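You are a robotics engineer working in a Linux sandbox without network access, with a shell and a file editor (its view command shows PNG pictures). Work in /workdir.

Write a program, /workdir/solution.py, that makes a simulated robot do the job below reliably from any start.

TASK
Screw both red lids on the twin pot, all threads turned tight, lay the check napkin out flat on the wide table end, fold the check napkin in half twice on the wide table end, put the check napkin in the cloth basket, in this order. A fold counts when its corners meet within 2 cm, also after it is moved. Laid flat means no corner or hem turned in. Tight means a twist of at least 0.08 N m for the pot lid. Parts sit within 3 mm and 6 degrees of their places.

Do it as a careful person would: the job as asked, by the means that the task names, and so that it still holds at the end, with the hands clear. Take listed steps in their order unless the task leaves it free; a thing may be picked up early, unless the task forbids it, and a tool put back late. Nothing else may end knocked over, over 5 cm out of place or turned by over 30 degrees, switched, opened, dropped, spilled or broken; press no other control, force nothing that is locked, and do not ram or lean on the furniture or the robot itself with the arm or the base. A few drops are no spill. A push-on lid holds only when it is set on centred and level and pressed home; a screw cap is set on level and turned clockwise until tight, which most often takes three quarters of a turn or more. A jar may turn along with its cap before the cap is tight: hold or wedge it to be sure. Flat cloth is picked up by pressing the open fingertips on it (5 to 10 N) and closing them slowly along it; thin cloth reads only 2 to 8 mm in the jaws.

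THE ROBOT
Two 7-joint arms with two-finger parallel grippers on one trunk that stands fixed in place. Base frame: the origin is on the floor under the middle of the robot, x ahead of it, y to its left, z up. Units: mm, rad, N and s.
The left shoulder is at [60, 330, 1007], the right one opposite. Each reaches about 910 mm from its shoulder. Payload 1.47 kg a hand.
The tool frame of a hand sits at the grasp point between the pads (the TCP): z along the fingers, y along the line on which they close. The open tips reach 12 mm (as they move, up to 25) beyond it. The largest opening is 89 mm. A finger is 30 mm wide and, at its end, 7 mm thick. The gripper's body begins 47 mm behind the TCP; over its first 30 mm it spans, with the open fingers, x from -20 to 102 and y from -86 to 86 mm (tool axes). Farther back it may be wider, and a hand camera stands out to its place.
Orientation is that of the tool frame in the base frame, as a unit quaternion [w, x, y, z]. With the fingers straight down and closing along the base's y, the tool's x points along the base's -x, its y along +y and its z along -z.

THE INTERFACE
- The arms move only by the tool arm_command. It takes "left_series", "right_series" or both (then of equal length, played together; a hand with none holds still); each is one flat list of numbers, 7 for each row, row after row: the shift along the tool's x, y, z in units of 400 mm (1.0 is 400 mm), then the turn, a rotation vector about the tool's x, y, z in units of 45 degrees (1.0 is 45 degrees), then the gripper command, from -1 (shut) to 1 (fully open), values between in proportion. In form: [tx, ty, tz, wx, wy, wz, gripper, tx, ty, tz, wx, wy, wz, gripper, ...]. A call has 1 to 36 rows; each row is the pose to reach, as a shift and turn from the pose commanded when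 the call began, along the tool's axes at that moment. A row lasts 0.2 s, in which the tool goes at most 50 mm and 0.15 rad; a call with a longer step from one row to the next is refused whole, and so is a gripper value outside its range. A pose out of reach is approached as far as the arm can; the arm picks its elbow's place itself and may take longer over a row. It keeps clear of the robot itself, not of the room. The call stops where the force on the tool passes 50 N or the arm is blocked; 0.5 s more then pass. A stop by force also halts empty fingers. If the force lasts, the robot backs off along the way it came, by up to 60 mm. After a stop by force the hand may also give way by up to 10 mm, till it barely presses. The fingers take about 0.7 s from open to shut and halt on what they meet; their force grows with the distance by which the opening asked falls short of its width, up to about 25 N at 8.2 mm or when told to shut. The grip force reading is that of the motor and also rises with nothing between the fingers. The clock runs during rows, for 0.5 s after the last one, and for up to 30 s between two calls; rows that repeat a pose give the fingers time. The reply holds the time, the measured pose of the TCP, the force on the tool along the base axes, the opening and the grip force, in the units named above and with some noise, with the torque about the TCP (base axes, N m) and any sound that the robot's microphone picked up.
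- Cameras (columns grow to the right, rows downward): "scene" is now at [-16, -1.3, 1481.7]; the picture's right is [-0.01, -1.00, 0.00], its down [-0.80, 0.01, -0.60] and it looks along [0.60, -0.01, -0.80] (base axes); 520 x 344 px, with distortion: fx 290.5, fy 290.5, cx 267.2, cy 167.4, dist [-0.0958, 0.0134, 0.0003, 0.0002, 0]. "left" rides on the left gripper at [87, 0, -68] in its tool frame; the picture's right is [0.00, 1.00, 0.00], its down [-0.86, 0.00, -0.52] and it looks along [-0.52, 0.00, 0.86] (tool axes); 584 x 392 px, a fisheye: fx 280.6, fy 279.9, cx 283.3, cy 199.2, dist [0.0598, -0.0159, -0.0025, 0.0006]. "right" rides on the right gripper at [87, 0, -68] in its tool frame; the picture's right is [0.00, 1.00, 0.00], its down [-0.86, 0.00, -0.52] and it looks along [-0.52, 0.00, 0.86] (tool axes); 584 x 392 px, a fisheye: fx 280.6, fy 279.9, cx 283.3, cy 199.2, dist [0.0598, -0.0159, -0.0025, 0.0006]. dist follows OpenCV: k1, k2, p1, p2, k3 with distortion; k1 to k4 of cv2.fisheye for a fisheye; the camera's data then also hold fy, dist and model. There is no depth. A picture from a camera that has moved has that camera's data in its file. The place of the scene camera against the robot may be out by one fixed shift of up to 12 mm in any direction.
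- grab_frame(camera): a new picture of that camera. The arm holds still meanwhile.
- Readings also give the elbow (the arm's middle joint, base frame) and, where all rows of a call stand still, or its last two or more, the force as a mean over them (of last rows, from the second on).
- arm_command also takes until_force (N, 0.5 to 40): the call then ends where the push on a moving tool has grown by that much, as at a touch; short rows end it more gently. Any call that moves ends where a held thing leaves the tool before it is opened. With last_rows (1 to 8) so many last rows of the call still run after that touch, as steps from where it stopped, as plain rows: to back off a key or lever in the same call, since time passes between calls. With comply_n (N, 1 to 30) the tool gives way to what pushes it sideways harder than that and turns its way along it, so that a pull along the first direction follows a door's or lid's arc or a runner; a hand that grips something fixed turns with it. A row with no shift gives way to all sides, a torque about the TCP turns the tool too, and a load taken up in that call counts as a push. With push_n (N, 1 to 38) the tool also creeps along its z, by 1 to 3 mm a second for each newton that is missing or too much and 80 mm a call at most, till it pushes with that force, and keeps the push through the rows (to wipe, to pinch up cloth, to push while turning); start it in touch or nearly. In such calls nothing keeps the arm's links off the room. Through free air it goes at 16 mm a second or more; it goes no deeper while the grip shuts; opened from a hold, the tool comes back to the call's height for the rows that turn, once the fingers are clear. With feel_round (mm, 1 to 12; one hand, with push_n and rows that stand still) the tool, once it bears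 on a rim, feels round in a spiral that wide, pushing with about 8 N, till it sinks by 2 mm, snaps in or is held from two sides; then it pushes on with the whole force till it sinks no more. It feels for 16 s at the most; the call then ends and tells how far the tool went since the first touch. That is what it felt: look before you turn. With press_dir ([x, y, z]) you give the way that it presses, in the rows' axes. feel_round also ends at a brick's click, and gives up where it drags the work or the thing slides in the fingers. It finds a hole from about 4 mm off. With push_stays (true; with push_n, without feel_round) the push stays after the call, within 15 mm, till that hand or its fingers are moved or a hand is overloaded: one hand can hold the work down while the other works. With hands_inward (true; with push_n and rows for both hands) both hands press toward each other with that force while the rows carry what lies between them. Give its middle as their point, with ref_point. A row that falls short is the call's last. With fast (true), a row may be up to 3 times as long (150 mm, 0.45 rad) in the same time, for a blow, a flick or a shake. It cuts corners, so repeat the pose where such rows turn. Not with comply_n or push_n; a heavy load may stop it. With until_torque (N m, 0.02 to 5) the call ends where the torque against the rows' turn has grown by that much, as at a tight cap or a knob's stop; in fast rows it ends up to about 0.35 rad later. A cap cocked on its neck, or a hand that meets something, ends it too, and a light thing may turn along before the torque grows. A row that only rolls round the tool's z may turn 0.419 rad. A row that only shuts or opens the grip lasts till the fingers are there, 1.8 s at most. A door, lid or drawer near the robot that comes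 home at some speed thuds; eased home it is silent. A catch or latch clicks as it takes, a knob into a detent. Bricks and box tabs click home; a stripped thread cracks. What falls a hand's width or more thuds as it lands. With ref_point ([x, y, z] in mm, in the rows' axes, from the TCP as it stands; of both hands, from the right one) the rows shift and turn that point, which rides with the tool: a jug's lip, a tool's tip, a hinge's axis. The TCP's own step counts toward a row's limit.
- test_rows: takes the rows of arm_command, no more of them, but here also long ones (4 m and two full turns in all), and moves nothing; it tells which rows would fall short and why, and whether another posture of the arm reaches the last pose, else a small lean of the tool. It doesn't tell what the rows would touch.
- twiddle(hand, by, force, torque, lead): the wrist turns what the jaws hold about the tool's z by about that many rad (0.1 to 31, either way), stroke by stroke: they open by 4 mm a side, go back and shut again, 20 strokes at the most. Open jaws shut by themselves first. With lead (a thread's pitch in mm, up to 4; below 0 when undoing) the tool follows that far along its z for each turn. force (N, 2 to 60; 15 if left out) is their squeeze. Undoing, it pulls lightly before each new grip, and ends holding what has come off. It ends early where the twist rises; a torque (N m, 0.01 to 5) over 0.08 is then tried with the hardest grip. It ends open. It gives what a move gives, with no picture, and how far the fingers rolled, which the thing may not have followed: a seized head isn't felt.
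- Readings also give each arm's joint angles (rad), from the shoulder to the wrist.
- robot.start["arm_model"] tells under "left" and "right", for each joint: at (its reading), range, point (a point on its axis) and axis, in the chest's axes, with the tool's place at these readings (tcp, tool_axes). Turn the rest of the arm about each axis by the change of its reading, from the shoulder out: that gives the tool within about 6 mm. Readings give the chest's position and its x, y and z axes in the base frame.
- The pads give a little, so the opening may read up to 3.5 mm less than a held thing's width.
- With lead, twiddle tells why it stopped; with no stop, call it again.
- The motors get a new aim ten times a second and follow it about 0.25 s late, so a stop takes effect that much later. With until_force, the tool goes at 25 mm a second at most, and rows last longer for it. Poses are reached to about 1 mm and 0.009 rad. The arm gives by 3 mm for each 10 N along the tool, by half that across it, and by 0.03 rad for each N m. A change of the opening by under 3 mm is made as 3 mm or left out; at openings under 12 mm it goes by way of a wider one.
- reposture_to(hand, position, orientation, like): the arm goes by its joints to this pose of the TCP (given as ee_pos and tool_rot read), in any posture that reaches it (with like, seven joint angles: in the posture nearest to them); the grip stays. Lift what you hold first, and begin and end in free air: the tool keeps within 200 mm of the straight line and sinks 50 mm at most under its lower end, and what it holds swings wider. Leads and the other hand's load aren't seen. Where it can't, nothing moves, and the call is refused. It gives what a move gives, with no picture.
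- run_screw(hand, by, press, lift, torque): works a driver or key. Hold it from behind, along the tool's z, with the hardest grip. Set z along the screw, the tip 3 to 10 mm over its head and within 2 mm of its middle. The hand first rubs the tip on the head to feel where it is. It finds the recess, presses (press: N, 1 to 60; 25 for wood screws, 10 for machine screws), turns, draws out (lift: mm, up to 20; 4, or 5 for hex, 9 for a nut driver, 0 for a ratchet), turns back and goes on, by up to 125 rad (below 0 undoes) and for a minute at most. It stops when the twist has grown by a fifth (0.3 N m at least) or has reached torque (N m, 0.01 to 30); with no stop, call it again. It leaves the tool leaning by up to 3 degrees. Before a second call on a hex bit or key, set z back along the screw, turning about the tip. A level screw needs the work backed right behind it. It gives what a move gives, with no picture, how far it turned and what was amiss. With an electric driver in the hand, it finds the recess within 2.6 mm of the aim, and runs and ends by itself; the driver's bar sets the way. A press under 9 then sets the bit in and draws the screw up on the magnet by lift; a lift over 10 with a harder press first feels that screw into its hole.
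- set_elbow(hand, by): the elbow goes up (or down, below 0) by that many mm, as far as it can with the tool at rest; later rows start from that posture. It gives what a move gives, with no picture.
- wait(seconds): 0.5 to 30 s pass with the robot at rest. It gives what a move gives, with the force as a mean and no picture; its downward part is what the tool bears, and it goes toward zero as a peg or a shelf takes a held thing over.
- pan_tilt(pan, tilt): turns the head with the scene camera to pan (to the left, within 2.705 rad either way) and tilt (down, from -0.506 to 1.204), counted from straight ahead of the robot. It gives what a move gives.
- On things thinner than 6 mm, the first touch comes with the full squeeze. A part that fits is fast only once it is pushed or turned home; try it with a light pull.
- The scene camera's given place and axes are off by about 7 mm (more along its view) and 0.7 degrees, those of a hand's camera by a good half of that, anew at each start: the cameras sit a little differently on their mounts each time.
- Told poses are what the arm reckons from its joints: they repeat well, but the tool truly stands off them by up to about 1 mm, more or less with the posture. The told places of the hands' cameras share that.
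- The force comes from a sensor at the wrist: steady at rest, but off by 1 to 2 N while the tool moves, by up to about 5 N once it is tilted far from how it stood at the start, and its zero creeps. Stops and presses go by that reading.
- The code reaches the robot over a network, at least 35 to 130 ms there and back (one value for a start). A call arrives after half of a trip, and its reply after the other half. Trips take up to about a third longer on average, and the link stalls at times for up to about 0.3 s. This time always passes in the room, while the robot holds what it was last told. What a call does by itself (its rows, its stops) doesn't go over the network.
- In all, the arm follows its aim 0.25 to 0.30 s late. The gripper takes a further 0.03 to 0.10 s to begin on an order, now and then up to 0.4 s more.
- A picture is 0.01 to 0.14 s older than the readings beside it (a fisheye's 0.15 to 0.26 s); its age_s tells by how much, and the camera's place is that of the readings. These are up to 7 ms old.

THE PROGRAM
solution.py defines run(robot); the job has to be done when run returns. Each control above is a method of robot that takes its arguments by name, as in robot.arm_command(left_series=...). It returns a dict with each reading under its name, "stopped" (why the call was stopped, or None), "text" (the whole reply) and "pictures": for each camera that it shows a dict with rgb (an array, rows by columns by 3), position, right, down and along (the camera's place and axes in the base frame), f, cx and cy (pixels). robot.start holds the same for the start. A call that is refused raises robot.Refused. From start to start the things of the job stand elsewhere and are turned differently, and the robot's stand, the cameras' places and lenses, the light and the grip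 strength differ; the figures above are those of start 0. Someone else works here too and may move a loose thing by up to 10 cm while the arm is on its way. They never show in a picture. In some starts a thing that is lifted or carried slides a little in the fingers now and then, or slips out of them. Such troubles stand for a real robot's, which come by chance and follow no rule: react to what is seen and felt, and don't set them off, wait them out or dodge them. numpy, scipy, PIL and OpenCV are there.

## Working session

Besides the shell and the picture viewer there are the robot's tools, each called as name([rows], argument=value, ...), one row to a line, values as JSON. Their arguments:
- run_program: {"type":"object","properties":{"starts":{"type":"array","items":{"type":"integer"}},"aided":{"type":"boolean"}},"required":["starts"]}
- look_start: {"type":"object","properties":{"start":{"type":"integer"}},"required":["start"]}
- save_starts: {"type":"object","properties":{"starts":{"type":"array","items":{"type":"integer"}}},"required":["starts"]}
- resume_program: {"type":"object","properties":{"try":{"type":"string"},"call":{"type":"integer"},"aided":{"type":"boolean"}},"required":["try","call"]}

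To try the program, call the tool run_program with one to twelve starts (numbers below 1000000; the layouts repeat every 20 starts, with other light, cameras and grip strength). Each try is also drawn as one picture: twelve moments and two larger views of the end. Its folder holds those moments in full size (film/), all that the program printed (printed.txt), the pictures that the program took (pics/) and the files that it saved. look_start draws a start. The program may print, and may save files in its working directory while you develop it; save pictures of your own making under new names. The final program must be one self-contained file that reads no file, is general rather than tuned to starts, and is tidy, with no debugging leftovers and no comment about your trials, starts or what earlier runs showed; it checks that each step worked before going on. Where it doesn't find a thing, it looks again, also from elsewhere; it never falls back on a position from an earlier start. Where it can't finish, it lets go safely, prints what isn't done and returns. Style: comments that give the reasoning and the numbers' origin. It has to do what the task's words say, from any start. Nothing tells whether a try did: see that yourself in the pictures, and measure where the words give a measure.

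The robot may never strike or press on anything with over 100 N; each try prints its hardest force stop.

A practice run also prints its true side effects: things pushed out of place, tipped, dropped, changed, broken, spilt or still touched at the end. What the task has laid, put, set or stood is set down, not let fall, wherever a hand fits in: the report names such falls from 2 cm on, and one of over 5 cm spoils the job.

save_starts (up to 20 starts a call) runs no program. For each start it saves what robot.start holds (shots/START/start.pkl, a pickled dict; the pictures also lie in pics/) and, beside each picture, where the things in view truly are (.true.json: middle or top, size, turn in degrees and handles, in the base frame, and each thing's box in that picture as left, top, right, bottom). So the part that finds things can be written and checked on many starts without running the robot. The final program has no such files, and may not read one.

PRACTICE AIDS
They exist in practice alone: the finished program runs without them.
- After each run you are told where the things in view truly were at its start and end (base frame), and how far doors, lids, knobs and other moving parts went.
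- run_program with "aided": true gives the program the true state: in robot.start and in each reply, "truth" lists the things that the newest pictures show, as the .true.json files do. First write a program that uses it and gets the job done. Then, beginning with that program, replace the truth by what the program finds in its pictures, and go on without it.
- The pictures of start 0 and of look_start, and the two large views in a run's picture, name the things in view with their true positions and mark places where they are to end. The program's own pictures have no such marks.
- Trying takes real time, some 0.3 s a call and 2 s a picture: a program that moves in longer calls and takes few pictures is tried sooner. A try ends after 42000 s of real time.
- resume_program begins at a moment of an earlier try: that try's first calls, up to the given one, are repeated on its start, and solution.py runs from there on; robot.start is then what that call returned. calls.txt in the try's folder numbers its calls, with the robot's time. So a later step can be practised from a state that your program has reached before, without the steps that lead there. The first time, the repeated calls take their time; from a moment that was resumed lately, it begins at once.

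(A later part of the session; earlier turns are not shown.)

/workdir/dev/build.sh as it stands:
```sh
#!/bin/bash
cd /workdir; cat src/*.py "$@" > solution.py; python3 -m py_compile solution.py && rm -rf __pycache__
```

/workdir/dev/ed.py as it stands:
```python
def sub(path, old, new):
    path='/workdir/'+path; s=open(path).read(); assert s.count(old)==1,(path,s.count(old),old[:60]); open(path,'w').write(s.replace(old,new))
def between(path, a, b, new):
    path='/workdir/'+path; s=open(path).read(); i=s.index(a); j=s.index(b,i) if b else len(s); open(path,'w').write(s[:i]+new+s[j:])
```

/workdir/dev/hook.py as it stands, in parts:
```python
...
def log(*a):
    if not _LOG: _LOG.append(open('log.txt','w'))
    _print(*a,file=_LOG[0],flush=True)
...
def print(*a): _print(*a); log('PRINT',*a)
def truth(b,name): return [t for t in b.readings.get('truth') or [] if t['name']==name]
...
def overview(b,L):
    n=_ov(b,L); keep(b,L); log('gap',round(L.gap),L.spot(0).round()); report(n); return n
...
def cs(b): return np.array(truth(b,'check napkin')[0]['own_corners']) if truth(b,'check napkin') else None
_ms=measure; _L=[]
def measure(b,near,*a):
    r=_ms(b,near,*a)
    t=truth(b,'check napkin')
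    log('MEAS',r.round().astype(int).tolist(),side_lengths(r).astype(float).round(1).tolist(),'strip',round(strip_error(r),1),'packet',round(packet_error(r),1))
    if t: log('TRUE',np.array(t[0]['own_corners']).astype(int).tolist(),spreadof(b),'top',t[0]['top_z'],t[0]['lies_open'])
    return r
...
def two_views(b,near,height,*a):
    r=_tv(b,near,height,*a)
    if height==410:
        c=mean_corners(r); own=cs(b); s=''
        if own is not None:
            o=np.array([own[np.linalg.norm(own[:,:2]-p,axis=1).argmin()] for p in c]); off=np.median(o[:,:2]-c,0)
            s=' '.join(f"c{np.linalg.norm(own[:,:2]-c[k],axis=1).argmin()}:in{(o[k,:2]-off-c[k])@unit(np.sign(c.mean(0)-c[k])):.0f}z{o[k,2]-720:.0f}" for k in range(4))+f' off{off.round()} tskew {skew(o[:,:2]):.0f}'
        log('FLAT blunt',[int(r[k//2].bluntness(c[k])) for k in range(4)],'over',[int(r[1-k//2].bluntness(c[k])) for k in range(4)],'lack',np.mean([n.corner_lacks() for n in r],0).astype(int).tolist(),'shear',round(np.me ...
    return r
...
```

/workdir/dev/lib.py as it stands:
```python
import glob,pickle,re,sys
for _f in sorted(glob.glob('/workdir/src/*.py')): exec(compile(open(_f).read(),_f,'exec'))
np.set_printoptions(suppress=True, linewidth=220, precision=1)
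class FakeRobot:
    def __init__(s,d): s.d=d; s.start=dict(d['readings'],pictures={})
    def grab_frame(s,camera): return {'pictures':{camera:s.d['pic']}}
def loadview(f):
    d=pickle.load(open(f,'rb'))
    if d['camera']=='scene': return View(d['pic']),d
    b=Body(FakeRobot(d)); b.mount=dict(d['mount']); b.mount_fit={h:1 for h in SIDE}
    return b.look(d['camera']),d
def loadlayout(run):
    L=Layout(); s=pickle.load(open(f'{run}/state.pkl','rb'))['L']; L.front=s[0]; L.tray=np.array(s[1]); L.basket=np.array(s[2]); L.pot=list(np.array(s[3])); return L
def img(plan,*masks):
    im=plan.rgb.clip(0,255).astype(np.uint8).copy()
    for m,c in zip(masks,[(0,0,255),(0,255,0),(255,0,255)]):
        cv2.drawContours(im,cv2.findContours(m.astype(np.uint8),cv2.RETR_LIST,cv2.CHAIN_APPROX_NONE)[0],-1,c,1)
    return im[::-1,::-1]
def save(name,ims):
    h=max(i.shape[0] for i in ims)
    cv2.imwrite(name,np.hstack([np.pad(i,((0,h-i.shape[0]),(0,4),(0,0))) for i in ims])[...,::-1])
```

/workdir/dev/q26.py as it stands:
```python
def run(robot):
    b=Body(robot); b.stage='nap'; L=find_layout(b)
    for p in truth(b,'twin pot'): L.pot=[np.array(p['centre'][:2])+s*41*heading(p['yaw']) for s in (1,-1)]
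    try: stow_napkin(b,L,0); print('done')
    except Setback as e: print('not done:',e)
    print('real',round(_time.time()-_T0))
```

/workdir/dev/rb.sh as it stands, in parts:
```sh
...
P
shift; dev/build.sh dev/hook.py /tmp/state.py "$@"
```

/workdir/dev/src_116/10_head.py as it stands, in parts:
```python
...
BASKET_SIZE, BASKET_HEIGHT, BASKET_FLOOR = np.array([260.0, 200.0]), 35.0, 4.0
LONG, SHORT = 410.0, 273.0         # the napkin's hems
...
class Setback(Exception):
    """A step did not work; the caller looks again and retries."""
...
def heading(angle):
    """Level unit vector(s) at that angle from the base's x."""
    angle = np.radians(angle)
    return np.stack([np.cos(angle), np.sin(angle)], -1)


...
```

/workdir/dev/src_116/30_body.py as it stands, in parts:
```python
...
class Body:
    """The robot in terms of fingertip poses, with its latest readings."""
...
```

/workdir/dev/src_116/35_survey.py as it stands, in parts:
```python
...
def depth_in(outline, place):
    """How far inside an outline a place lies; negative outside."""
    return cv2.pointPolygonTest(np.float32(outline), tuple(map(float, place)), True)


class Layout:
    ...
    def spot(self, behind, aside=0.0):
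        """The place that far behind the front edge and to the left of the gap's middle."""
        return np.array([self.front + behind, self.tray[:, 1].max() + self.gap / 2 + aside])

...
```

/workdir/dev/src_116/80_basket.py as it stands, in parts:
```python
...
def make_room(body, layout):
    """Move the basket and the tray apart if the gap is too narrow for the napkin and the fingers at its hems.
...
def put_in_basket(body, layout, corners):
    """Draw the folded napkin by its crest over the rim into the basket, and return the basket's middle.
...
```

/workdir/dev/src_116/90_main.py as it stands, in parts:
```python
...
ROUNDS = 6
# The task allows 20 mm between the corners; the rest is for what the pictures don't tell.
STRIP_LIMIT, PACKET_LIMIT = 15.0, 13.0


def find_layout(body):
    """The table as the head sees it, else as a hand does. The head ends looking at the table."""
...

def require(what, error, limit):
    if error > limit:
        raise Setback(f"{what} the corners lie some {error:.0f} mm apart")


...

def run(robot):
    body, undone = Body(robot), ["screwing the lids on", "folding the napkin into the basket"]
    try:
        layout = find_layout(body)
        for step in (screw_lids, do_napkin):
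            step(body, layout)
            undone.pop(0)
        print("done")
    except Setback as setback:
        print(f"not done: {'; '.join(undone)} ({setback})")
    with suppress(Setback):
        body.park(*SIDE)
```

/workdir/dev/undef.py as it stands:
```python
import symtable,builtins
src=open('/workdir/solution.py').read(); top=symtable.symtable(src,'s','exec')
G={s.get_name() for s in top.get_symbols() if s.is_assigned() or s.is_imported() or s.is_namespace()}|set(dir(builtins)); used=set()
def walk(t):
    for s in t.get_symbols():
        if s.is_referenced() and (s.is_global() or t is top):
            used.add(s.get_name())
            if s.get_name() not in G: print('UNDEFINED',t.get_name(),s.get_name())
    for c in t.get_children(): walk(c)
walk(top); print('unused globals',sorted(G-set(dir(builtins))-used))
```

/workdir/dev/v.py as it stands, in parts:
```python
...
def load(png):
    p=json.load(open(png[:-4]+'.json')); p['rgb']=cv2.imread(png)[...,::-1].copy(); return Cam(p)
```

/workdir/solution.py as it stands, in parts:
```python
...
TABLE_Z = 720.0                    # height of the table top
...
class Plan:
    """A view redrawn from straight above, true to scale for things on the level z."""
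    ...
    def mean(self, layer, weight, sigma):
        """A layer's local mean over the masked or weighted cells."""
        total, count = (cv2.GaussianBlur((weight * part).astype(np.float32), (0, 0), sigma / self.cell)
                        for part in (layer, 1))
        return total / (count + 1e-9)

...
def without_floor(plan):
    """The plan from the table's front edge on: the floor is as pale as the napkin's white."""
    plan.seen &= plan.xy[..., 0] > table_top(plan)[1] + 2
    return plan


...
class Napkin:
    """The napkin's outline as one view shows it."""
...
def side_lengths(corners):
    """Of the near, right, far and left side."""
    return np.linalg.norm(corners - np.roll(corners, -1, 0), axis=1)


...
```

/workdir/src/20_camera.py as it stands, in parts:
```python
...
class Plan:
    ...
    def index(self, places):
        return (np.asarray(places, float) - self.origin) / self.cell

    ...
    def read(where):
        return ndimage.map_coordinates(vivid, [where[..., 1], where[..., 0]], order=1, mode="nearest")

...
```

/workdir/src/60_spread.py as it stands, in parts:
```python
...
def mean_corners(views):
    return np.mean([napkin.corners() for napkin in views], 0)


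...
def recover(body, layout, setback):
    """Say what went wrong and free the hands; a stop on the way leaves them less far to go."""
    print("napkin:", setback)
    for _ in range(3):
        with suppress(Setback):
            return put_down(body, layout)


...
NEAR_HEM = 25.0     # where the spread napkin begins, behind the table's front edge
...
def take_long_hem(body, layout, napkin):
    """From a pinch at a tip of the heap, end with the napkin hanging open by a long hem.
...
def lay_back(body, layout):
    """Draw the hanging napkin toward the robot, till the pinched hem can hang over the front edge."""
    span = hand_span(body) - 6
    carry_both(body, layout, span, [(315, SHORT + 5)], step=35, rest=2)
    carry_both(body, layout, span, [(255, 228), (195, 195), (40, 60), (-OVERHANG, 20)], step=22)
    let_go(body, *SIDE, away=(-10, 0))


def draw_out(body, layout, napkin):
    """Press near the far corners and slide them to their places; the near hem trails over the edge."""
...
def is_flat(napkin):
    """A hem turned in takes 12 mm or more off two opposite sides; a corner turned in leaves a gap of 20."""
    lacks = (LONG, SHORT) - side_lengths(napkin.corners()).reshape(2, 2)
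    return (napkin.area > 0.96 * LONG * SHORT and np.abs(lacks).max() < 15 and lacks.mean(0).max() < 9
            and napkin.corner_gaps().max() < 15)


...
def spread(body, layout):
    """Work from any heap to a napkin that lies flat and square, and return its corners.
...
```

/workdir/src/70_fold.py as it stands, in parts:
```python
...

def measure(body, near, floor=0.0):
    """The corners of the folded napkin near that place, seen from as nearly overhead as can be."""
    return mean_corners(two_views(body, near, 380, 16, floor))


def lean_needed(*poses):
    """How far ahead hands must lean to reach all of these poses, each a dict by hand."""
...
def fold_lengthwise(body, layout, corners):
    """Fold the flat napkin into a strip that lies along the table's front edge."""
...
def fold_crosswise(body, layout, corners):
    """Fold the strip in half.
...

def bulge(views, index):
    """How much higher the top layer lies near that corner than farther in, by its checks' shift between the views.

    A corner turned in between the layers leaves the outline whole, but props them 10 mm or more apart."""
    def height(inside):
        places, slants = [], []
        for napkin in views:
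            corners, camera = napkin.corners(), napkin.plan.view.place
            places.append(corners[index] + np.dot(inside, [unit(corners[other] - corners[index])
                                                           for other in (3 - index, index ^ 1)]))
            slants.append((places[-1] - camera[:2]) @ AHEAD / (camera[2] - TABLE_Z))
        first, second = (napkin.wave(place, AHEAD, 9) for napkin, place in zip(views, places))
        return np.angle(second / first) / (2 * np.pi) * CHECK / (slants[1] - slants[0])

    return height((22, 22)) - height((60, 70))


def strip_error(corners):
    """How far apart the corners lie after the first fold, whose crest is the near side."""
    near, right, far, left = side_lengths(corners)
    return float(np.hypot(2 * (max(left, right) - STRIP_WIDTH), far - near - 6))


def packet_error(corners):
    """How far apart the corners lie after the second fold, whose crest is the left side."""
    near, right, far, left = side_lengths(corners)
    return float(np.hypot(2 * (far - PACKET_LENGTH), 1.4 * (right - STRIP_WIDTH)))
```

```bash
cd /workdir; python3 - <<'E'
exec(open('/workdir/dev/ed.py').read())
sub('src/70_fold.py','''def measure(body, near, floor=0.0):
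    """The corners of the folded napkin near that place, seen from as nearly overhead as can be."""
    return mean_corners(two_views(body, near, 380, 16, floor))


''','')
s=open('/workdir/src/70_fold.py').read()
i=s.index('def bulge('); j=s.index('def strip_error('); b=s[i:j]; s=s[:i]+s[j:]
open('/workdir/src/70_fold.py','w').write(s+'\n\n'+b.rstrip()+'\n')
sub('src/90_main.py','''STRIP_LIMIT, PACKET_LIMIT = 15.0, 13.0
''','''STRIP_LIMIT, PACKET_LIMIT = 15.0, 13.0
BULGE_LIMIT = 8.0    # layers that lie on each other rise up to 7 toward their loose corners
''')
between('src/90_main.py','def require(','def run(robot)','''def check_fold(body, near, error_of, limit, slack, loose=(), floor=0.0):
    """The folded napkin's outline near that place, seen from nearly overhead, provided that its corners meet."""
    views = two_views(body, near, 380, 16, floor)
    corners = mean_corners(views)
    if error_of(corners) > limit + slack:
        raise Setback(f"the corners lie some {error_of(corners):.0f} mm apart")
    if any(bulge(views, index) > BULGE_LIMIT + slack for index in loose):
        raise Setback("a corner lies turned in between the layers")
    return corners


def stow_napkin(body, layout, flat, slack):
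    """Fold the flat napkin twice and put it in the basket, with every result measured."""
    fold_lengthwise(body, layout, flat)
    strip = check_fold(body, layout.spot(NEAR_HEM + SHORT / 4), strip_error, STRIP_LIMIT, slack, loose=(2, 3))
    fold_crosswise(body, layout, strip)
    packet = check_fold(body, layout.spot(NEAR_HEM + SHORT / 4, 70), packet_error, PACKET_LIMIT, slack, loose=(2,))
    basket = put_in_basket(body, layout, packet)
    packet = check_fold(body, basket, packet_error, PACKET_LIMIT + 3, slack, floor=BASKET_FLOOR + 2)
    if min(depth_in(layout.basket, corner) for corner in packet) < -5:
        raise Setback("the napkin doesn't lie inside the basket")


def do_napkin(body, layout):
    overview(body, layout)
    make_room(body, layout)
    for done in range(ROUNDS):
        flat = spread(body, layout)
        try:
            # Each round is a little less strict, since a near miss is likelier to count than not.
            return stow_napkin(body, layout, flat, slack=1.5 * done)
        except Setback as setback:
            recover(body, layout, setback)
    raise Setback("no round came out right")


''')
sub('dev/hook.py','''_ms=measure; _L=[]
def measure(b,near,*a):
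    r=_ms(b,near,*a)
''','''def _meas(b,views):
    r=mean_corners(views)
''')
sub('dev/hook.py',"""'packet',round(packet_error(r),1))""","""'packet',round(packet_error(r),1),'bulge',[round(float(bulge(views,k)),1) for k in (2,3)])""")
sub('dev/hook.py','''    if height==410:''','''    if height==380: _meas(b,r)
    if height==410:''')
sub('dev/q26.py','stow_napkin(b,L,0)','stow_napkin(b,L,spread(b,L),0)')
E
cat > dev/q30.py <<'E'

def run(robot):
    b=Body(robot); b.stage='nap'; L=find_layout(b)
    for p in truth(b,'twin pot'): L.pot=[np.array(p['centre'][:2])+s*41*heading(p['yaw']) for s in (1,-1)]
    try:
        n=overview(b,L); log('CORNERS',cs(b).tolist())
        take_long_hem(b,L,n); lay_back(b,L)
        n=overview(b,L); log('CORNERS',cs(b).tolist()); draw_out(b,L,n)
        n=overview(b,L); log('CORNERS',cs(b).tolist(),is_flat(n))
        if is_flat(n): stow_napkin(b,L,spread(b,L),0); print('done')
        else: two_views(b,n.middle,410,0)
    except Setback as e: print('not done:',e)
    print('real',round(_time.time()-_T0))
E
dev/build.sh dev/hook.py dev/q30.py
```

```text
(no output)
```

resume_program(try="116_start251", call=172, aided=true)

```text
start 251: the program ran to its end; ended at 523 s after 53 calls; force stops 0; side effects: none; picture: runs/119_start251/film.png
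truly, at the start (base frame, mm): twin pot middle [638.0, -282.0, 759.0], turned -86.0 degrees; pot lid middle [531.0, -244.0, 731.0], turned -86.0 degrees; pot lid middle [536.0, -334.0, 731.0], turned -86.0 degrees; check napkin middle [631.0, 20.0, 739.0], its own corners [[568.0, 74.0, 724.0], [610.0, -60.0, 731.0], [583.0, -90.0, 738.0], [675.0, 94.0, 721.0]], 30% lying open; wide table end top [615.0, 0.0, 720.0], turned 90.0 degrees; cloth basket top [590.0, 350.0, 724.0], turned -92.0 degrees; cloth basket middle [590.0, 350.0, 737.0], turned -92.0 degrees; pot tray middle [583.0, -286.0, 726.0], turned -86.0 degrees
truly, at the end (base frame, mm): twin pot middle [647.0, -294.0, 759.0], turned -86.0 degrees; pot lid middle [644.0, -253.0, 790.0], turned -86.0 degrees; pot lid middle [649.0, -335.0, 790.0], turned -104.0 degrees; check napkin middle [587.0, 19.0, 721.0], its own corners [[454.0, -189.0, 721.0], [447.0, 214.0, 721.0], [694.0, 224.0, 721.0], [718.0, -173.0, 730.0]], 98% lying open; wide table end top [615.0, 0.0, 720.0], turned 90.0 degrees; cloth basket top [594.0, 386.0, 724.0], turned -90.0 degrees; cloth basket middle [594.0, 386.0, 737.0], turned -90.0 degrees
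real 522
```

```bash
cd /workdir; grep -vE '^#[0-9]+ t=' runs/119_start251/log.txt | cut -c1-260; python3 - <<'E'
import cv2,pickle,numpy as np,glob
fs=sorted(glob.glob('/workdir/runs/119_start251/v*.pkl'))[-4:]; print(fs)
ims=[pickle.load(open(f,'rb'))['pic']['rgb'][...,::-1] for f in fs]
cv2.imwrite('/tmp/a.png',np.vstack([np.hstack(ims[i:i+2]) for i in (0,2)]))
E
```

```text
#2 pic scene
#4 pic right
gap 476 [430.  26.]
SEEN [[467, 233], [470, -178], [728, -184], [728, 231]] sides [410, 258, 415, 261] gaps [7, 0, 6, 2] area 0.962
CORNERS [[711.0, 232.0, 721.0], [708.0, -185.0, 721.0], [470.0, -180.0, 725.0], [467.0, 223.0, 726.0]]
>> take_long_hem
#7 pic left
GOAL left [473, -181] -> [497, -161] 90
>> catch_lowest
#16 pic right
#18 pic right
LOWEST [666, 50, 984] 7.0
HANG 436  l:c2@23 r:c0@28
>> swap_to_flap
#25 pic scene
UPPER left 3.0
#29 pic left
GOAL left [526, 154] -> [558, 154] 118
HANG 381  l:c1@22 r:c0@23
#36 pic scene
OPEN True
>> lay_back
#42 pic right
gap 476 [430.  26.]
SEEN [[438, 238], [438, -165], [658, -160], [655, 255]] sides [403, 220, 415, 218] gaps [0, 0, 9, 26] area 0.793
CORNERS [[411.0, -169.0, 685.0], [420.0, 227.0, 680.0], [621.0, 243.0, 721.0], [648.0, -153.0, 730.0]]
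>> draw_out
#48 pic right
gap 474 [430.  27.]
SEEN [[452, 222], [452, -188], [728, -179], [722, 232]] sides [410, 276, 411, 270] gaps [4, 4, 8, 17] area 0.999
CORNERS [[454.0, -189.0, 721.0], [447.0, 214.0, 721.0], [694.0, 224.0, 721.0], [718.0, -173.0, 730.0]] False
#50 pic right
#52 pic right
FLAT blunt [12, 15, 15, 11] over [12, 12, 22, 11] lack [24, 11, 73, 450] shear -11.0 c1:in4z1 c0:in8z1 c3:in9z10 c2:in16z1 off[-6. -3.] tskew -5 0.98
PRINT real 522
['/workdir/runs/119_start251/v042_right.pkl', '/workdir/runs/119_start251/v048_right.pkl', '/workdir/runs/119_start251/v050_right.pkl', '/workdir/runs/119_start251/v052_right.pkl']
```

View /tmp/a.png

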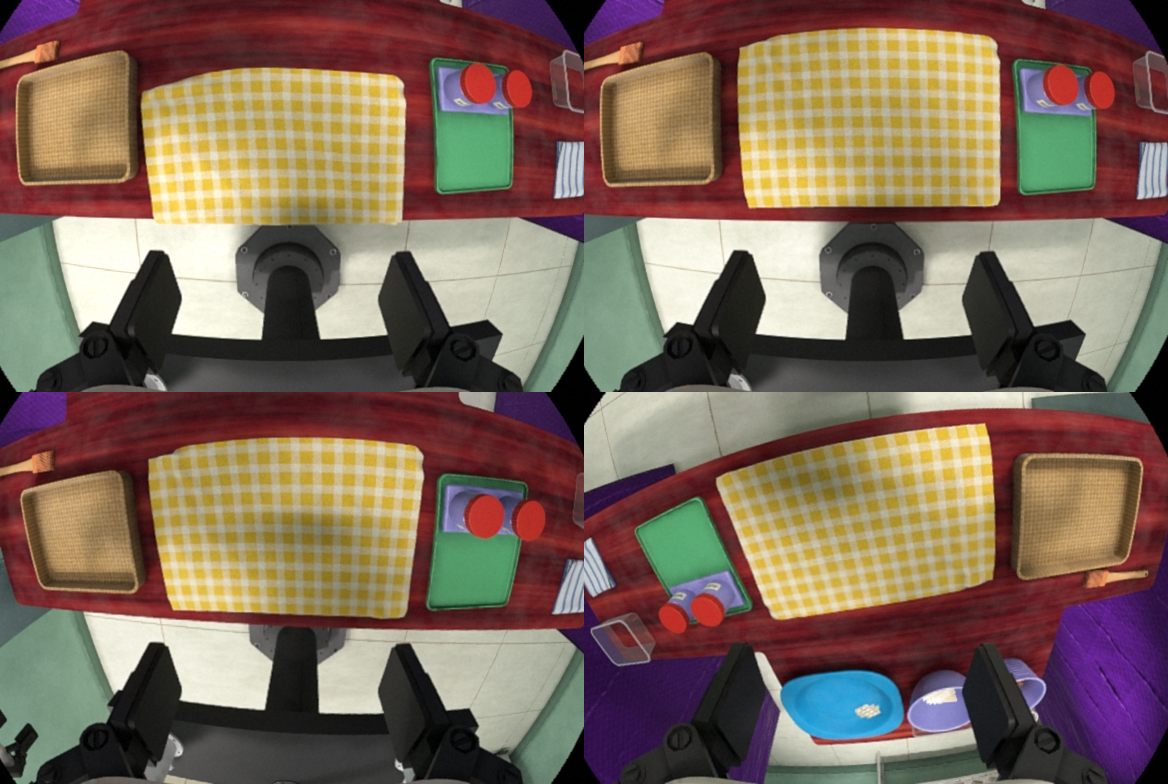

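```bash
cd /workdir; dev/build.sh; python3 dev/undef.py; awk 'length>122{print FILENAME": "FNR": "length}' src/*.py; diff dev/final_116.py solution.py; cat > dev/j11.py <<'E'
exec(open('/workdir/dev/lib.py').read())
R=pickle.load(open('/tmp/j4.pkl','rb'))
n=0
for r in R:
    if not r['run'].startswith(('115_start23','095_start146','096_start167','118')): continue
    s=side_lengths(r['c']); strip=s[0]>350; basket=r['c'][:,1].mean()>250
    def two_views(b,near,h,l,floor=0.0): return [Napkin(without_floor(Plan(v,near,(220,330),TABLE_Z+floor+2))) for v in r['views']]
    try:
        check_fold(None,r['c'].mean(0),strip_error if strip else packet_error,15 if strip else 13+3*basket,0,loose=(2,3) if strip else () if basket else (2,),floor=6*basket); out='ok'
    except Setback as e: out=str(e)
    print(r['run'],r['pic'],'strip' if strip else 'basket' if basket else 'packet',out)
E
python3 dev/j11.py; cp solution.py dev/final_120.py; rm -rf dev/src_120; cp -r src dev/src_120
```

```text
unused globals ['run']
1000,1001c1000,1003
<     def wave(self, place, direction):
<         """The checks' swing along that direction round that place; its phase tells where white lies."""
---
>     def wave(self, place, direction, window=24):
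>         """The checks' swing along that direction round that place; its phase tells where white lies.
> 
>         A window of about one check's radius tells directions some 10 degrees apart."""
1003d1004
<         # A window of about one check's radius tells directions some 10 degrees apart.
1005c1006
<         swing = (np.exp(-((plan.xy - place) ** 2).sum(-1) / (2 * 24 ** 2)) * cloth
---
>         swing = (np.exp(-((plan.xy - place) ** 2).sum(-1) / (2 * window ** 2)) * cloth
1255a1257
> NEARLY_OPEN = 0.85 * LONG * SHORT    # an area that lacks no more than a hem or a corner
1367a1370,1372
>     if napkin.area > NEARLY_OPEN:
>         # A creased hem turns under whenever it leads the way. Taken crosswise, the napkin changes ends, and it trails.
>         tip, holder = napkin.corners()[1], "left"
1422,1424c1427,1430
<     """A hem turned in is a strip of 20 mm or more, and so is the gap at a corner turned in."""
<     misfit = np.abs(side_lengths(napkin.corners()) - [LONG, SHORT, LONG, SHORT])
<     return napkin.area > 0.96 * LONG * SHORT and misfit.max() < 15 and napkin.corner_gaps().max() < 15
---
>     """A hem turned in takes 12 mm or more off two opposite sides; a corner turned in leaves a gap of 20."""
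>     lacks = (LONG, SHORT) - side_lengths(napkin.corners()).reshape(2, 2)
>     return (napkin.area > 0.96 * LONG * SHORT and np.abs(lacks).max() < 15 and lacks.mean(0).max() < 9
>             and napkin.corner_gaps().max() < 15)
1517c1523
<     for _ in range(24):
---
>     for _ in range(36):    # a dozen lays, with their draws
1535c1541
<                 take = take_near_hem if napkin.area > 0.85 * LONG * SHORT and take is not take_near_hem else take_long_hem
---
>                 take = take_near_hem if napkin.area > NEARLY_OPEN and take is not take_near_hem else take_long_hem
1558,1562d1563
< def measure(body, near, floor=0.0):
<     """The corners of the folded napkin near that place, seen from as nearly overhead as can be."""
<     return mean_corners(two_views(body, near, 380, 16, floor))
< 
< 
1698a1700,1716
> def bulge(views, index):
>     """How much higher the top layer lies near that corner than farther in, by its checks' shift between the views.
> 
>     A corner turned in between the layers leaves the outline whole, but props them 10 mm or more apart."""
>     def height(inside):
>         places, slants = [], []
>         for napkin in views:
>             corners, camera = napkin.corners(), napkin.plan.view.place
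>             places.append(corners[index] + np.dot(inside, [unit(corners[other] - corners[index])
>                                                            for other in (3 - index, index ^ 1)]))
>             slants.append((places[-1] - camera[:2]) @ AHEAD / (camera[2] - TABLE_Z))
>         first, second = (napkin.wave(place, AHEAD, 9) for napkin, place in zip(views, places))
>         return np.angle(second / first) / (2 * np.pi) * CHECK / (slants[1] - slants[0])
> 
>     return height((22, 22)) - height((60, 70))
> 
> 
1780a1799
> BULGE_LIMIT = 8.0    # layers that lie on each other rise up to 7 toward their loose corners
1797,1799c1816,1824
< def require(what, error, limit):
<     if error > limit:
<         raise Setback(f"{what} the corners lie some {error:.0f} mm apart")
---
> def check_fold(body, near, error_of, limit, slack, loose=(), floor=0.0):
>     """The folded napkin's outline near that place, seen from nearly overhead, provided that its corners meet."""
>     views = two_views(body, near, 380, 16, floor)
>     corners = mean_corners(views)
>     if error_of(corners) > limit + slack:
>         raise Setback(f"the corners lie some {error_of(corners):.0f} mm apart")
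>     if any(bulge(views, index) > BULGE_LIMIT + slack for index in loose):
>         raise Setback("a corner lies turned in between the layers")
>     return corners
1802,1806c1827,1830
< def stow_napkin(body, layout, slack):
<     """One round from spreading to the basket, with every result measured."""
<     fold_lengthwise(body, layout, spread(body, layout))
<     strip = measure(body, layout.spot(NEAR_HEM + SHORT / 4))
<     require("after the first fold", strip_error(strip), STRIP_LIMIT + slack)
---
> def stow_napkin(body, layout, flat, slack):
>     """Fold the flat napkin twice and put it in the basket, with every result measured."""
>     fold_lengthwise(body, layout, flat)
>     strip = check_fold(body, layout.spot(NEAR_HEM + SHORT / 4), strip_error, STRIP_LIMIT, slack, loose=(2, 3))
1808,1810c1832,1834
<     packet = measure(body, layout.spot(NEAR_HEM + SHORT / 4, 70))
<     require("after the second fold", packet_error(packet), PACKET_LIMIT + slack)
<     packet = measure(body, put_in_basket(body, layout, packet), BASKET_FLOOR + 2)
---
>     packet = check_fold(body, layout.spot(NEAR_HEM + SHORT / 4, 70), packet_error, PACKET_LIMIT, slack, loose=(2,))
>     basket = put_in_basket(body, layout, packet)
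>     packet = check_fold(body, basket, packet_error, PACKET_LIMIT + 3, slack, floor=BASKET_FLOOR + 2)
1813d1836
<     require("in the basket", packet_error(packet), PACKET_LIMIT + 3 + slack)
1819a1843
>         flat = spread(body, layout)
1822c1846
<             return stow_napkin(body, layout, slack=1.5 * done)
---
>             return stow_napkin(body, layout, flat, slack=1.5 * done)
095_start146 78 strip ok
095_start146 101 packet the corners lie some 16 mm apart
095_start146 239 strip a corner lies turned in between the layers
095_start146 262 packet a corner lies turned in between the layers
096_start167 150 strip ok
096_start167 172 packet a corner lies turned in between the layers
096_start167 185 basket ok
115_start232 220 strip ok
115_start232 242 packet ok
115_start232 255 basket ok
115_start233 223 strip ok
115_start233 355 strip ok
115_start233 376 packet ok
115_start233 389 basket ok
115_start234 222 strip ok
115_start234 244 packet ok
115_start234 257 basket ok
115_start235 190 strip ok
115_start235 211 packet the corners lie some 14 mm apart
115_start235 334 strip ok
115_start235 355 packet the corners lie some 14 mm apart
115_start235 368 basket ok
115_start236 169 strip ok
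115_start236 191 packet ok
115_start236 204 basket ok
115_start237 230 strip ok
115_start237 253 packet ok
115_start237 266 basket ok
115_start238 288 strip ok
115_start238 311 packet ok
115_start238 324 basket ok
115_start239 154 strip ok
115_start239 264 strip ok
115_start239 285 packet ok
115_start239 299 basket ok
118_start251 94 strip ok
118_start251 117 packet the corners lie some 36 mm apart
```

run_program(starts=[260,261,262,263,264,265,266,267,268,269,270,271], aided=false)

```text
start 260: the program ran to its end; ended at 734 s after 313 calls; force stops 0; side effects: none; picture: runs/120_start260/film.png
truly, at the start (base frame, mm): twin pot middle [602.0, -281.0, 759.0], turned -98.0 degrees; pot lid middle [504.0, -222.0, 731.0], turned -98.0 degrees; pot lid middle [491.0, -311.0, 731.0], turned -98.0 degrees; check napkin middle [581.0, 20.0, 739.0], its own corners [[518.0, 74.0, 724.0], [560.0, -60.0, 731.0], [533.0, -91.0, 738.0], [625.0, 94.0, 721.0]], 30% lying open; wide table end top [565.0, 0.0, 720.0], turned 90.0 degrees; cloth basket top [538.0, 342.0, 724.0], turned -94.0 degrees; pot tray middle [547.0, -274.0, 726.0], turned -98.0 degrees; cloth basket middle [538.0, 342.0, 737.0], turned -94.0 degrees
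truly, at the end (base frame, mm): twin pot middle [621.0, -291.0, 759.0], turned -88.0 degrees; pot lid middle [620.0, -250.0, 790.0], turned -65.0 degrees; pot lid middle [622.0, -332.0, 790.0], turned -88.0 degrees; check napkin middle [535.0, 373.0, 727.0], its own corners [[600.0, 275.0, 725.0], [597.0, 277.0, 734.0], [596.0, 267.0, 730.0], [589.0, 265.0, 729.0]], 26% lying open; wide table end top [565.0, 0.0, 720.0], turned 90.0 degrees; cloth basket top [542.0, 379.0, 724.0], turned -92.0 degrees; cloth basket middle [542.0, 379.0, 737.0], turned -92.0 degrees; dish cloth middle [481.0, -601.0, 723.0], its own corners [[544.0, -657.0, 721.0], [545.0, -650.0, 723.0], [542.0, -650.0, 724.0], [539.0, -655.0, 725.0]], 27% lying open; pot tray middle [560.0, -293.0, 726.0], turned -90.0 degrees; food container middle [660.0, -590.0, 746.0], turned 94.0 degrees; pastry brush middle [695.0, 540.0, 726.0], turned -94.0 degrees
napkin: the arm fell short
done

start 261: the program ran to its end; ended at 505 s after 221 calls; force stops 0; side effects: none; picture: runs/120_start261/film.png
truly, at the start (base frame, mm): twin pot middle [733.0, -419.0, 759.0], turned -90.0 degrees; pot lid middle [627.0, -375.0, 731.0], turned -90.0 degrees; pot lid middle [628.0, -465.0, 731.0], turned -90.0 degrees; check napkin middle [731.0, -79.0, 739.0], its own corners [[668.0, -26.0, 724.0], [710.0, -160.0, 731.0], [683.0, -190.0, 738.0], [775.0, -6.0, 721.0]], 30% lying open; wide table end top [715.0, -100.0, 720.0], turned 90.0 degrees; cloth basket top [667.0, 238.0, 724.0], turned -89.0 degrees; pot tray middle [678.0, -420.0, 726.0], turned -90.0 degrees; cloth basket middle [667.0, 238.0, 737.0], turned -89.0 degrees
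truly, at the end (base frame, mm): twin pot middle [738.0, -421.0, 759.0], turned -92.0 degrees; pot lid middle [740.0, -380.0, 790.0], turned -97.0 degrees; pot lid middle [737.0, -462.0, 790.0], turned -92.0 degrees; check napkin middle [661.0, 266.0, 726.0], its own corners [[724.0, 165.0, 728.0], [723.0, 165.0, 729.0], [723.0, 163.0, 734.0], [721.0, 166.0, 727.0]], 26% lying open; wide table end top [715.0, -100.0, 720.0], turned 90.0 degrees; cloth basket top [665.0, 265.0, 724.0], turned -90.0 degrees; pot tray middle [680.0, -420.0, 726.0], turned -90.0 degrees; cloth basket middle [665.0, 265.0, 737.0], turned -90.0 degrees
lids: the lid is not in the fingers
lids: the lid has slid in the fingers
done

start 262: the program ran to its end; ended at 496 s after 210 calls; force stops 0; side effects: none; picture: runs/120_start262/film.png
truly, at the start (base frame, mm): twin pot middle [538.0, -239.0, 759.0], turned -95.0 degrees; pot lid middle [438.0, -185.0, 731.0], turned -95.0 degrees; pot lid middle [429.0, -274.0, 731.0], turned -95.0 degrees; check napkin middle [531.0, 70.0, 739.0], its own corners [[468.0, 124.0, 724.0], [510.0, -10.0, 731.0], [483.0, -41.0, 738.0], [575.0, 144.0, 721.0]], 30% lying open; wide table end top [515.0, 50.0, 720.0], turned 90.0 degrees; cloth basket top [478.0, 393.0, 724.0], turned -101.0 degrees; cloth basket middle [478.0, 393.0, 737.0], turned -101.0 degrees; pot tray middle [483.0, -234.0, 726.0], turned -95.0 degrees
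truly, at the end (base frame, mm): twin pot middle [555.0, -256.0, 759.0], turned -87.0 degrees; pot lid middle [553.0, -215.0, 790.0], turned -86.0 degrees; pot lid middle [557.0, -297.0, 790.0], turned -87.0 degrees; check napkin middle [475.0, 431.0, 727.0], its own corners [[520.0, 320.0, 727.0], [521.0, 322.0, 728.0], [522.0, 320.0, 728.0], [518.0, 319.0, 726.0]], 26% lying open; wide table end top [515.0, 50.0, 720.0], turned 90.0 degrees; cloth basket top [484.0, 431.0, 724.0], turned -100.0 degrees; cloth basket middle [484.0, 431.0, 737.0], turned -100.0 degrees; dish cloth middle [431.0, -551.0, 723.0], its own corners [[494.0, -607.0, 721.0], [495.0, -600.0, 723.0], [492.0, -600.0, 724.0], [489.0, -605.0, 725.0]], 27% lying open; pot tray middle [498.0, -261.0, 726.0], turned -86.0 degrees; food container middle [610.0, -540.0, 746.0], turned 94.0 degrees; pastry brush middle [645.0, 590.0, 726.0], turned -94.0 degrees
done

start 263: the program ran to its end; ended at 466 s after 203 calls; force stops 0; side effects: none; picture: runs/120_start263/film.png
truly, at the start (base frame, mm): twin pot middle [687.0, -292.0, 759.0], turned -94.0 degrees; pot lid middle [586.0, -240.0, 731.0], turned -94.0 degrees; pot lid middle [579.0, -330.0, 731.0], turned -94.0 degrees; check napkin middle [681.0, 21.0, 739.0], its own corners [[618.0, 74.0, 724.0], [660.0, -60.0, 731.0], [633.0, -90.0, 738.0], [725.0, 94.0, 721.0]], 30% lying open; wide table end top [665.0, 0.0, 720.0], turned 90.0 degrees; cloth basket top [609.0, 397.0, 724.0], turned -94.0 degrees; dish cloth middle [581.0, -601.0, 723.0], its own corners [[644.0, -657.0, 721.0], [645.0, -650.0, 723.0], [642.0, -650.0, 724.0], [639.0, -655.0, 725.0]], 27% lying open; food container middle [760.0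, -590.0, 746.0], turned 94.0 degrees; cloth basket middle [609.0, 397.0, 737.0], turned -94.0 degrees
truly, at the end (base frame, mm): twin pot middle [694.0, -291.0, 759.0], turned -94.0 degrees; pot lid middle [697.0, -250.0, 790.0], turned -95.0 degrees; pot lid middle [691.0, -332.0, 790.0], turned -95.0 degrees; check napkin middle [603.0, 408.0, 726.0], its own corners [[658.0, 304.0, 729.0], [662.0, 304.0, 730.0], [658.0, 303.0, 731.0], [659.0, 305.0, 728.0]], 26% lying open; wide table end top [665.0, 0.0, 720.0], turned 90.0 degrees; cloth basket top [610.0, 406.0, 724.0], turned -93.0 degrees; cloth basket middle [610.0, 406.0, 737.0], turned -93.0 degrees; dish cloth middle [581.0, -601.0, 723.0], its own corners [[644.0, -657.0, 721.0], [645.0, -650.0, 723.0], [642.0, -650.0, 724.0], [639.0, -655.0, 725.0]], 27% lying open; pot tray middle [635.0, -288.0, 726.0], turned -94.0 degrees
lids: a finger landed on something
done

start 264: the program ran to its end; ended at 472 s after 200 calls; force stops 0; side effects: none; picture: runs/120_start264/film.png
truly, at the start (base frame, mm): twin pot middle [580.0, -205.0, 759.0], turned -86.0 degrees; pot lid middle [472.0, -168.0, 731.0], turned -86.0 degrees; pot lid middle [479.0, -258.0, 731.0], turned -86.0 degrees; check napkin middle [581.0, 120.0, 739.0], its own corners [[518.0, 174.0, 724.0], [560.0, 40.0, 731.0], [533.0, 9.0, 738.0], [625.0, 194.0, 721.0]], 30% lying open; wide table end top [565.0, 100.0, 720.0], turned 90.0 degrees; cloth basket top [519.0, 438.0, 724.0], turned -85.0 degrees; cloth basket middle [519.0, 438.0, 737.0], turned -85.0 degrees; dish cloth middle [481.0, -501.0, 723.0], its own corners [[544.0, -557.0, 721.0], [545.0, -550.0, 723.0], [542.0, -550.0, 724.0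], [539.0, -555.0, 725.0]], 27% lying open; food container middle [660.0, -490.0, 746.0], turned 94.0 degrees
truly, at the end (base frame, mm): twin pot middle [585.0, -210.0, 759.0], turned -86.0 degrees; pot lid middle [582.0, -169.0, 790.0], turned -101.0 degrees; pot lid middle [588.0, -251.0, 790.0], turned -86.0 degrees; check napkin middle [515.0, 472.0, 726.0], its own corners [[583.0, 375.0, 728.0], [584.0, 375.0, 729.0], [582.0, 374.0, 731.0], [585.0, 377.0, 728.0]], 26% lying open; wide table end top [565.0, 100.0, 720.0], turned 90.0 degrees; cloth basket top [515.0, 475.0, 724.0], turned -87.0 degrees; dish cloth middle [481.0, -501.0, 723.0], its own corners [[544.0, -557.0, 721.0], [545.0, -550.0, 723.0], [542.0, -550.0, 724.0], [539.0, -555.0, 725.0]], 27% lying open; cloth basket middle [515.0, 475.0, 737.0], turned -87.0 degrees; pot tray middle [528.0, -216.0, 726.0], turned -85.0 degrees; food container middle [660.0, -490.0, 746.0], turned 94.0 degrees
done

start 265: the program ran to its end; ended at 639 s after 281 calls; force stops 0; side effects: none; picture: runs/120_start265/film.png
truly, at the start (base frame, mm): twin pot middle [594.0, -239.0, 759.0], turned -90.0 degrees; pot lid middle [489.0, -194.0, 731.0], turned -90.0 degrees; pot lid middle [489.0, -284.0, 731.0], turned -90.0 degrees; check napkin middle [581.0, 70.0, 739.0], its own corners [[518.0, 124.0, 724.0], [560.0, -10.0, 731.0], [533.0, -41.0, 738.0], [625.0, 144.0, 721.0]], 30% lying open; wide table end top [565.0, 50.0, 720.0], turned 90.0 degrees; cloth basket top [500.0, 425.0, 724.0], turned -94.0 degrees; pot tray middle [539.0, -239.0, 726.0], turned -90.0 degrees; cloth basket middle [500.0, 425.0, 737.0], turned -94.0 degrees
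truly, at the end (base frame, mm): twin pot middle [601.0, -237.0, 759.0], turned -91.0 degrees; pot lid middle [602.0, -196.0, 790.0], turned -91.0 degrees; pot lid middle [600.0, -278.0, 790.0], turned -91.0 degrees; check napkin middle [498.0, 449.0, 726.0], its own corners [[559.0, 351.0, 725.0], [561.0, 348.0, 731.0], [559.0, 344.0, 730.0], [552.0, 346.0, 729.0]], 26% lying open; wide table end top [565.0, 50.0, 720.0], turned 90.0 degrees; cloth basket top [502.0, 448.0, 724.0], turned -93.0 degrees; cloth basket middle [502.0, 448.0, 737.0], turned -93.0 degrees; dish cloth middle [481.0, -551.0, 723.0], its own corners [[544.0, -607.0, 721.0], [545.0, -600.0, 723.0], [542.0, -600.0, 724.0], [539.0, -605.0, 725.0]], 27% lying open; pot tray middle [542.0, -238.0, 726.0], turned -90.0 degrees; food container middle [660.0, -540.0, 746.0], turned 94.0 degrees
napkin: a corner's tip stays curled; turning it over
done

start 266: the program ran to its end; ended at 764 s after 309 calls; force stops 0; side effects: none; picture: runs/120_start266/film.png
truly, at the start (base frame, mm): twin pot middle [631.0, -406.0, 759.0], turned -96.0 degrees; pot lid middle [531.0, -349.0, 731.0], turned -96.0 degrees; pot lid middle [521.0, -439.0, 731.0], turned -96.0 degrees; check napkin middle [631.0, -80.0, 739.0], its own corners [[568.0, -26.0, 724.0], [610.0, -160.0, 731.0], [583.0, -190.0, 738.0], [675.0, -6.0, 721.0]], 30% lying open; wide table end top [615.0, -100.0, 720.0], turned 90.0 degrees; cloth basket top [566.0, 297.0, 724.0], turned -86.0 degrees; dish cloth middle [531.0, -701.0, 723.0], its own corners [[594.0, -757.0, 721.0], [595.0, -750.0, 723.0], [592.0, -750.0, 724.0], [589.0, -755.0, 725.0]], 27% lying open; cloth basket middle [566.0, 297.0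, 737.0], turned -86.0 degrees; pot tray middle [576.0, -400.0, 726.0], turned -96.0 degrees
truly, at the end (base frame, mm): twin pot middle [636.0, -407.0, 759.0], turned -99.0 degrees; pot lid middle [642.0, -366.0, 790.0], turned -97.0 degrees; pot lid middle [629.0, -447.0, 790.0], turned -99.0 degrees; check napkin middle [557.0, 292.0, 727.0], its own corners [[624.0, 196.0, 725.0], [625.0, 196.0, 736.0], [625.0, 193.0, 730.0], [622.0, 193.0, 729.0]], 26% lying open; wide table end top [615.0, -100.0, 720.0], turned 90.0 degrees; cloth basket top [566.0, 297.0, 724.0], turned -86.0 degrees; pot tray middle [578.0, -400.0, 726.0], turned -97.0 degrees; cloth basket middle [566.0, 297.0, 737.0], turned -86.0 degrees; dish cloth middle [531.0, -701.0, 723.0], its own corners [[594.0, -757.0, 721.0], [595.0, -750.0, 723.0], [592.0, -750.0, 724.0], [589.0, -755.0, 725.0]], 27% lying open
napkin: the far hand holds the upper layer only
done

start 267: the program ran to its end; ended at 446 s after 205 calls; force stops 0; side effects: none; picture: runs/120_start267/film.png
truly, at the start (base frame, mm): twin pot middle [690.0, -310.0, 759.0], turned -90.0 degrees; pot lid middle [585.0, -265.0, 731.0], turned -90.0 degrees; pot lid middle [585.0, -355.0, 731.0], turned -90.0 degrees; check napkin middle [681.0, 21.0, 739.0], its own corners [[618.0, 74.0, 724.0], [660.0, -60.0, 731.0], [633.0, -90.0, 738.0], [725.0, 94.0, 721.0]], 30% lying open; wide table end top [665.0, 0.0, 720.0], turned 90.0 degrees; cloth basket top [643.0, 409.0, 724.0], turned -89.0 degrees; dish cloth middle [581.0, -601.0, 723.0], its own corners [[644.0, -657.0, 721.0], [645.0, -650.0, 723.0], [642.0, -650.0, 724.0], [639.0, -655.0, 725.0]], 27% lying open; cloth basket middle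 [643.0, 409.0, 737.0], turned -89.0 degrees; food container middle [760.0, -590.0, 746.0], turned 94.0 degrees
truly, at the end (base frame, mm): twin pot middle [697.0, -312.0, 759.0], turned -91.0 degrees; pot lid middle [698.0, -271.0, 790.0], turned -90.0 degrees; pot lid middle [696.0, -353.0, 790.0], turned -91.0 degrees; check napkin middle [638.0, 409.0, 726.0], its own corners [[702.0, 307.0, 730.0], [698.0, 308.0, 730.0], [699.0, 307.0, 733.0], [701.0, 308.0, 728.0]], 26% lying open; wide table end top [665.0, 0.0, 720.0], turned 90.0 degrees; cloth basket top [643.0, 409.0, 724.0], turned -89.0 degrees; dish cloth middle [581.0, -601.0, 723.0], its own corners [[644.0, -657.0, 721.0], [645.0, -650.0, 723.0], [642.0, -650.0, 724.0], [639.0, -655.0, 725.0]], 27% lying open; cloth basket middle [643.0, 409.0, 737.0], turned -89.0 degrees; pot tray middle [638.0, -310.0, 726.0], turned -90.0 degrees
done

start 268: the program ran to its end; ended at 1148 s after 464 calls; force stops 0; side effects: none; picture: runs/120_start268/film.png
truly, at the start (base frame, mm): twin pot middle [583.0, -296.0, 759.0], turned -85.0 degrees; pot lid middle [474.0, -259.0, 731.0], turned -85.0 degrees; pot lid middle [481.0, -349.0, 731.0], turned -85.0 degrees; check napkin middle [581.0, 20.0, 739.0], its own corners [[518.0, 74.0, 724.0], [560.0, -60.0, 731.0], [533.0, -91.0, 738.0], [625.0, 94.0, 721.0]], 30% lying open; wide table end top [565.0, 0.0, 720.0], turned 90.0 degrees; cloth basket top [515.0, 438.0, 724.0], turned -93.0 degrees; pot tray middle [528.0, -300.0, 726.0], turned -85.0 degrees; cloth basket middle [515.0, 438.0, 737.0], turned -93.0 degrees
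truly, at the end (base frame, mm): twin pot middle [587.0, -296.0, 759.0], turned -86.0 degrees; pot lid middle [584.0, -255.0, 790.0], turned -86.0 degrees; pot lid middle [590.0, -336.0, 790.0], turned -86.0 degrees; check napkin middle [508.0, 440.0, 727.0], its own corners [[574.0, 343.0, 734.0], [563.0, 337.0, 724.0], [566.0, 335.0, 733.0], [562.0, 337.0, 738.0]], 26% lying open; wide table end top [565.0, 0.0, 720.0], turned 90.0 degrees; cloth basket top [515.0, 438.0, 724.0], turned -93.0 degrees; cloth basket middle [515.0, 438.0, 737.0], turned -93.0 degrees; dish cloth middle [481.0, -601.0, 723.0], its own corners [[544.0, -657.0, 721.0], [545.0, -650.0, 723.0], [542.0, -650.0, 724.0], [539.0, -655.0, 725.0]], 27% lying open; pot tray middle [529.0, -300.0, 726.0], turned -86.0 degrees; food container middle [660.0, -590.0, 746.0], turned 94.0 degrees; pastry brush middle [695.0, 540.0, 726.0], turned -94.0 degrees
napkin: the corners lie some 14 mm apart
napkin: found no long hem
napkin: found no long hem
done

start 269: the program ran to its end; ended at 693 s after 290 calls; force stops 0; side effects: none; picture: runs/120_start269/film.png
truly, at the start (base frame, mm): twin pot middle [682.0, -280.0, 759.0], turned -107.0 degrees; pot lid middle [595.0, -206.0, 731.0], turned -107.0 degrees; pot lid middle [569.0, -292.0, 731.0], turned -107.0 degrees; check napkin middle [681.0, 70.0, 739.0], its own corners [[618.0, 124.0, 724.0], [660.0, -10.0, 731.0], [633.0, -41.0, 738.0], [725.0, 144.0, 721.0]], 30% lying open; wide table end top [665.0, 50.0, 720.0], turned 90.0 degrees; cloth basket top [616.0, 480.0, 724.0], turned -97.0 degrees; pot tray middle [630.0, -264.0, 726.0], turned -107.0 degrees
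truly, at the end (base frame, mm): twin pot middle [688.0, -279.0, 759.0], turned -108.0 degrees; pot lid middle [701.0, -240.0, 790.0], turned -108.0 degrees; pot lid middle [675.0, -318.0, 790.0], turned -109.0 degrees; check napkin middle [610.0, 479.0, 726.0], its own corners [[662.0, 371.0, 729.0], [662.0, 371.0, 730.0], [659.0, 371.0, 732.0], [663.0, 372.0, 725.0]], 26% lying open; wide table end top [665.0, 50.0, 720.0], turned 90.0 degrees; cloth basket top [616.0, 480.0, 724.0], turned -97.0 degrees; dish cloth middle [581.0, -551.0, 723.0], its own corners [[644.0, -607.0, 721.0], [645.0, -600.0, 723.0], [642.0, -600.0, 724.0], [639.0, -605.0, 725.0]], 27% lying open; cloth basket middle [616.0, 480.0, 737.0], turned -97.0 degrees; pot tray middle [633.0, -263.0, 726.0], turned -107.0 degrees
napkin: the far hand holds the upper layer only
done

start 270: the program ran to its end; ended at 437 s after 207 calls; force stops 0; side effects: none; picture: runs/120_start270/film.png
truly, at the start (base frame, mm): twin pot middle [587.0, -313.0, 759.0], turned -79.0 degrees; pot lid middle [475.0, -290.0, 731.0], turned -79.0 degrees; pot lid middle [493.0, -378.0, 731.0], turned -79.0 degrees; check napkin middle [581.0, 20.0, 739.0], its own corners [[518.0, 74.0, 724.0], [560.0, -60.0, 731.0], [533.0, -91.0, 738.0], [625.0, 94.0, 721.0]], 30% lying open; wide table end top [565.0, 0.0, 720.0], turned 90.0 degrees; cloth basket top [530.0, 392.0, 724.0], turned -89.0 degrees; cloth basket middle [530.0, 392.0, 737.0], turned -89.0 degrees; pot tray middle [533.0, -324.0, 726.0], turned -79.0 degrees
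truly, at the end (base frame, mm): twin pot middle [594.0, -311.0, 759.0], turned -78.0 degrees; pot lid middle [586.0, -271.0, 790.0], turned -78.0 degrees; pot lid middle [603.0, -351.0, 790.0], turned -78.0 degrees; check napkin middle [522.0, 392.0, 726.0], its own corners [[584.0, 289.0, 726.0], [584.0, 291.0, 726.0], [585.0, 290.0, 727.0], [582.0, 292.0, 725.0]], 26% lying open; wide table end top [565.0, 0.0, 720.0], turned 90.0 degrees; cloth basket top [530.0, 392.0, 724.0], turned -89.0 degrees; cloth basket middle [530.0, 392.0, 737.0], turned -89.0 degrees; dish cloth middle [481.0, -601.0, 723.0], its own corners [[544.0, -657.0, 721.0], [545.0, -650.0, 723.0], [542.0, -650.0, 724.0], [539.0, -655.0, 725.0]], 27% lying open; pot tray middle [537.0, -324.0, 726.0], turned -79.0 degrees; food container middle [660.0, -590.0, 746.0], turned 94.0 degrees; pastry brush middle [695.0, 540.0, 726.0], turned -94.0 degrees
done

start 271: the program ran to its end; ended at 529 s after 227 calls; force stops 0; side effects: none; picture: runs/120_start271/film.png
truly, at the start (base frame, mm): twin pot middle [638.0, -282.0, 759.0], turned -86.0 degrees; pot lid middle [531.0, -244.0, 731.0], turned -86.0 degrees; pot lid middle [536.0, -334.0, 731.0], turned -86.0 degrees; check napkin middle [631.0, 20.0, 739.0], its own corners [[568.0, 74.0, 724.0], [610.0, -60.0, 731.0], [583.0, -90.0, 738.0], [675.0, 94.0, 721.0]], 30% lying open; wide table end top [615.0, 0.0, 720.0], turned 90.0 degrees; cloth basket top [590.0, 350.0, 724.0], turned -92.0 degrees; cloth basket middle [590.0, 350.0, 737.0], turned -92.0 degrees; pot tray middle [583.0, -286.0, 726.0], turned -86.0 degrees
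truly, at the end (base frame, mm): twin pot middle [645.0, -302.0, 759.0], turned -87.0 degrees; pot lid middle [642.0, -261.0, 790.0], turned -86.0 degrees; pot lid middle [647.0, -343.0, 790.0], turned -87.0 degrees; check napkin middle [586.0, 383.0, 726.0], its own corners [[652.0, 283.0, 729.0], [650.0, 283.0, 729.0], [648.0, 281.0, 732.0], [650.0, 285.0, 727.0]], 26% lying open; wide table end top [615.0, 0.0, 720.0], turned 90.0 degrees; cloth basket top [593.0, 384.0, 724.0], turned -90.0 degrees; cloth basket middle [593.0, 384.0, 737.0], turned -90.0 degrees; dish cloth middle [531.0, -601.0, 723.0], its own corners [[594.0, -657.0, 721.0], [595.0, -650.0, 723.0], [592.0, -650.0, 724.0], [589.0, -655.0, 725.0]], 27% lying open; pot tray middle [587.0, -306.0, 726.0], turned -86.0 degrees
lids: a finger landed on something
done
```

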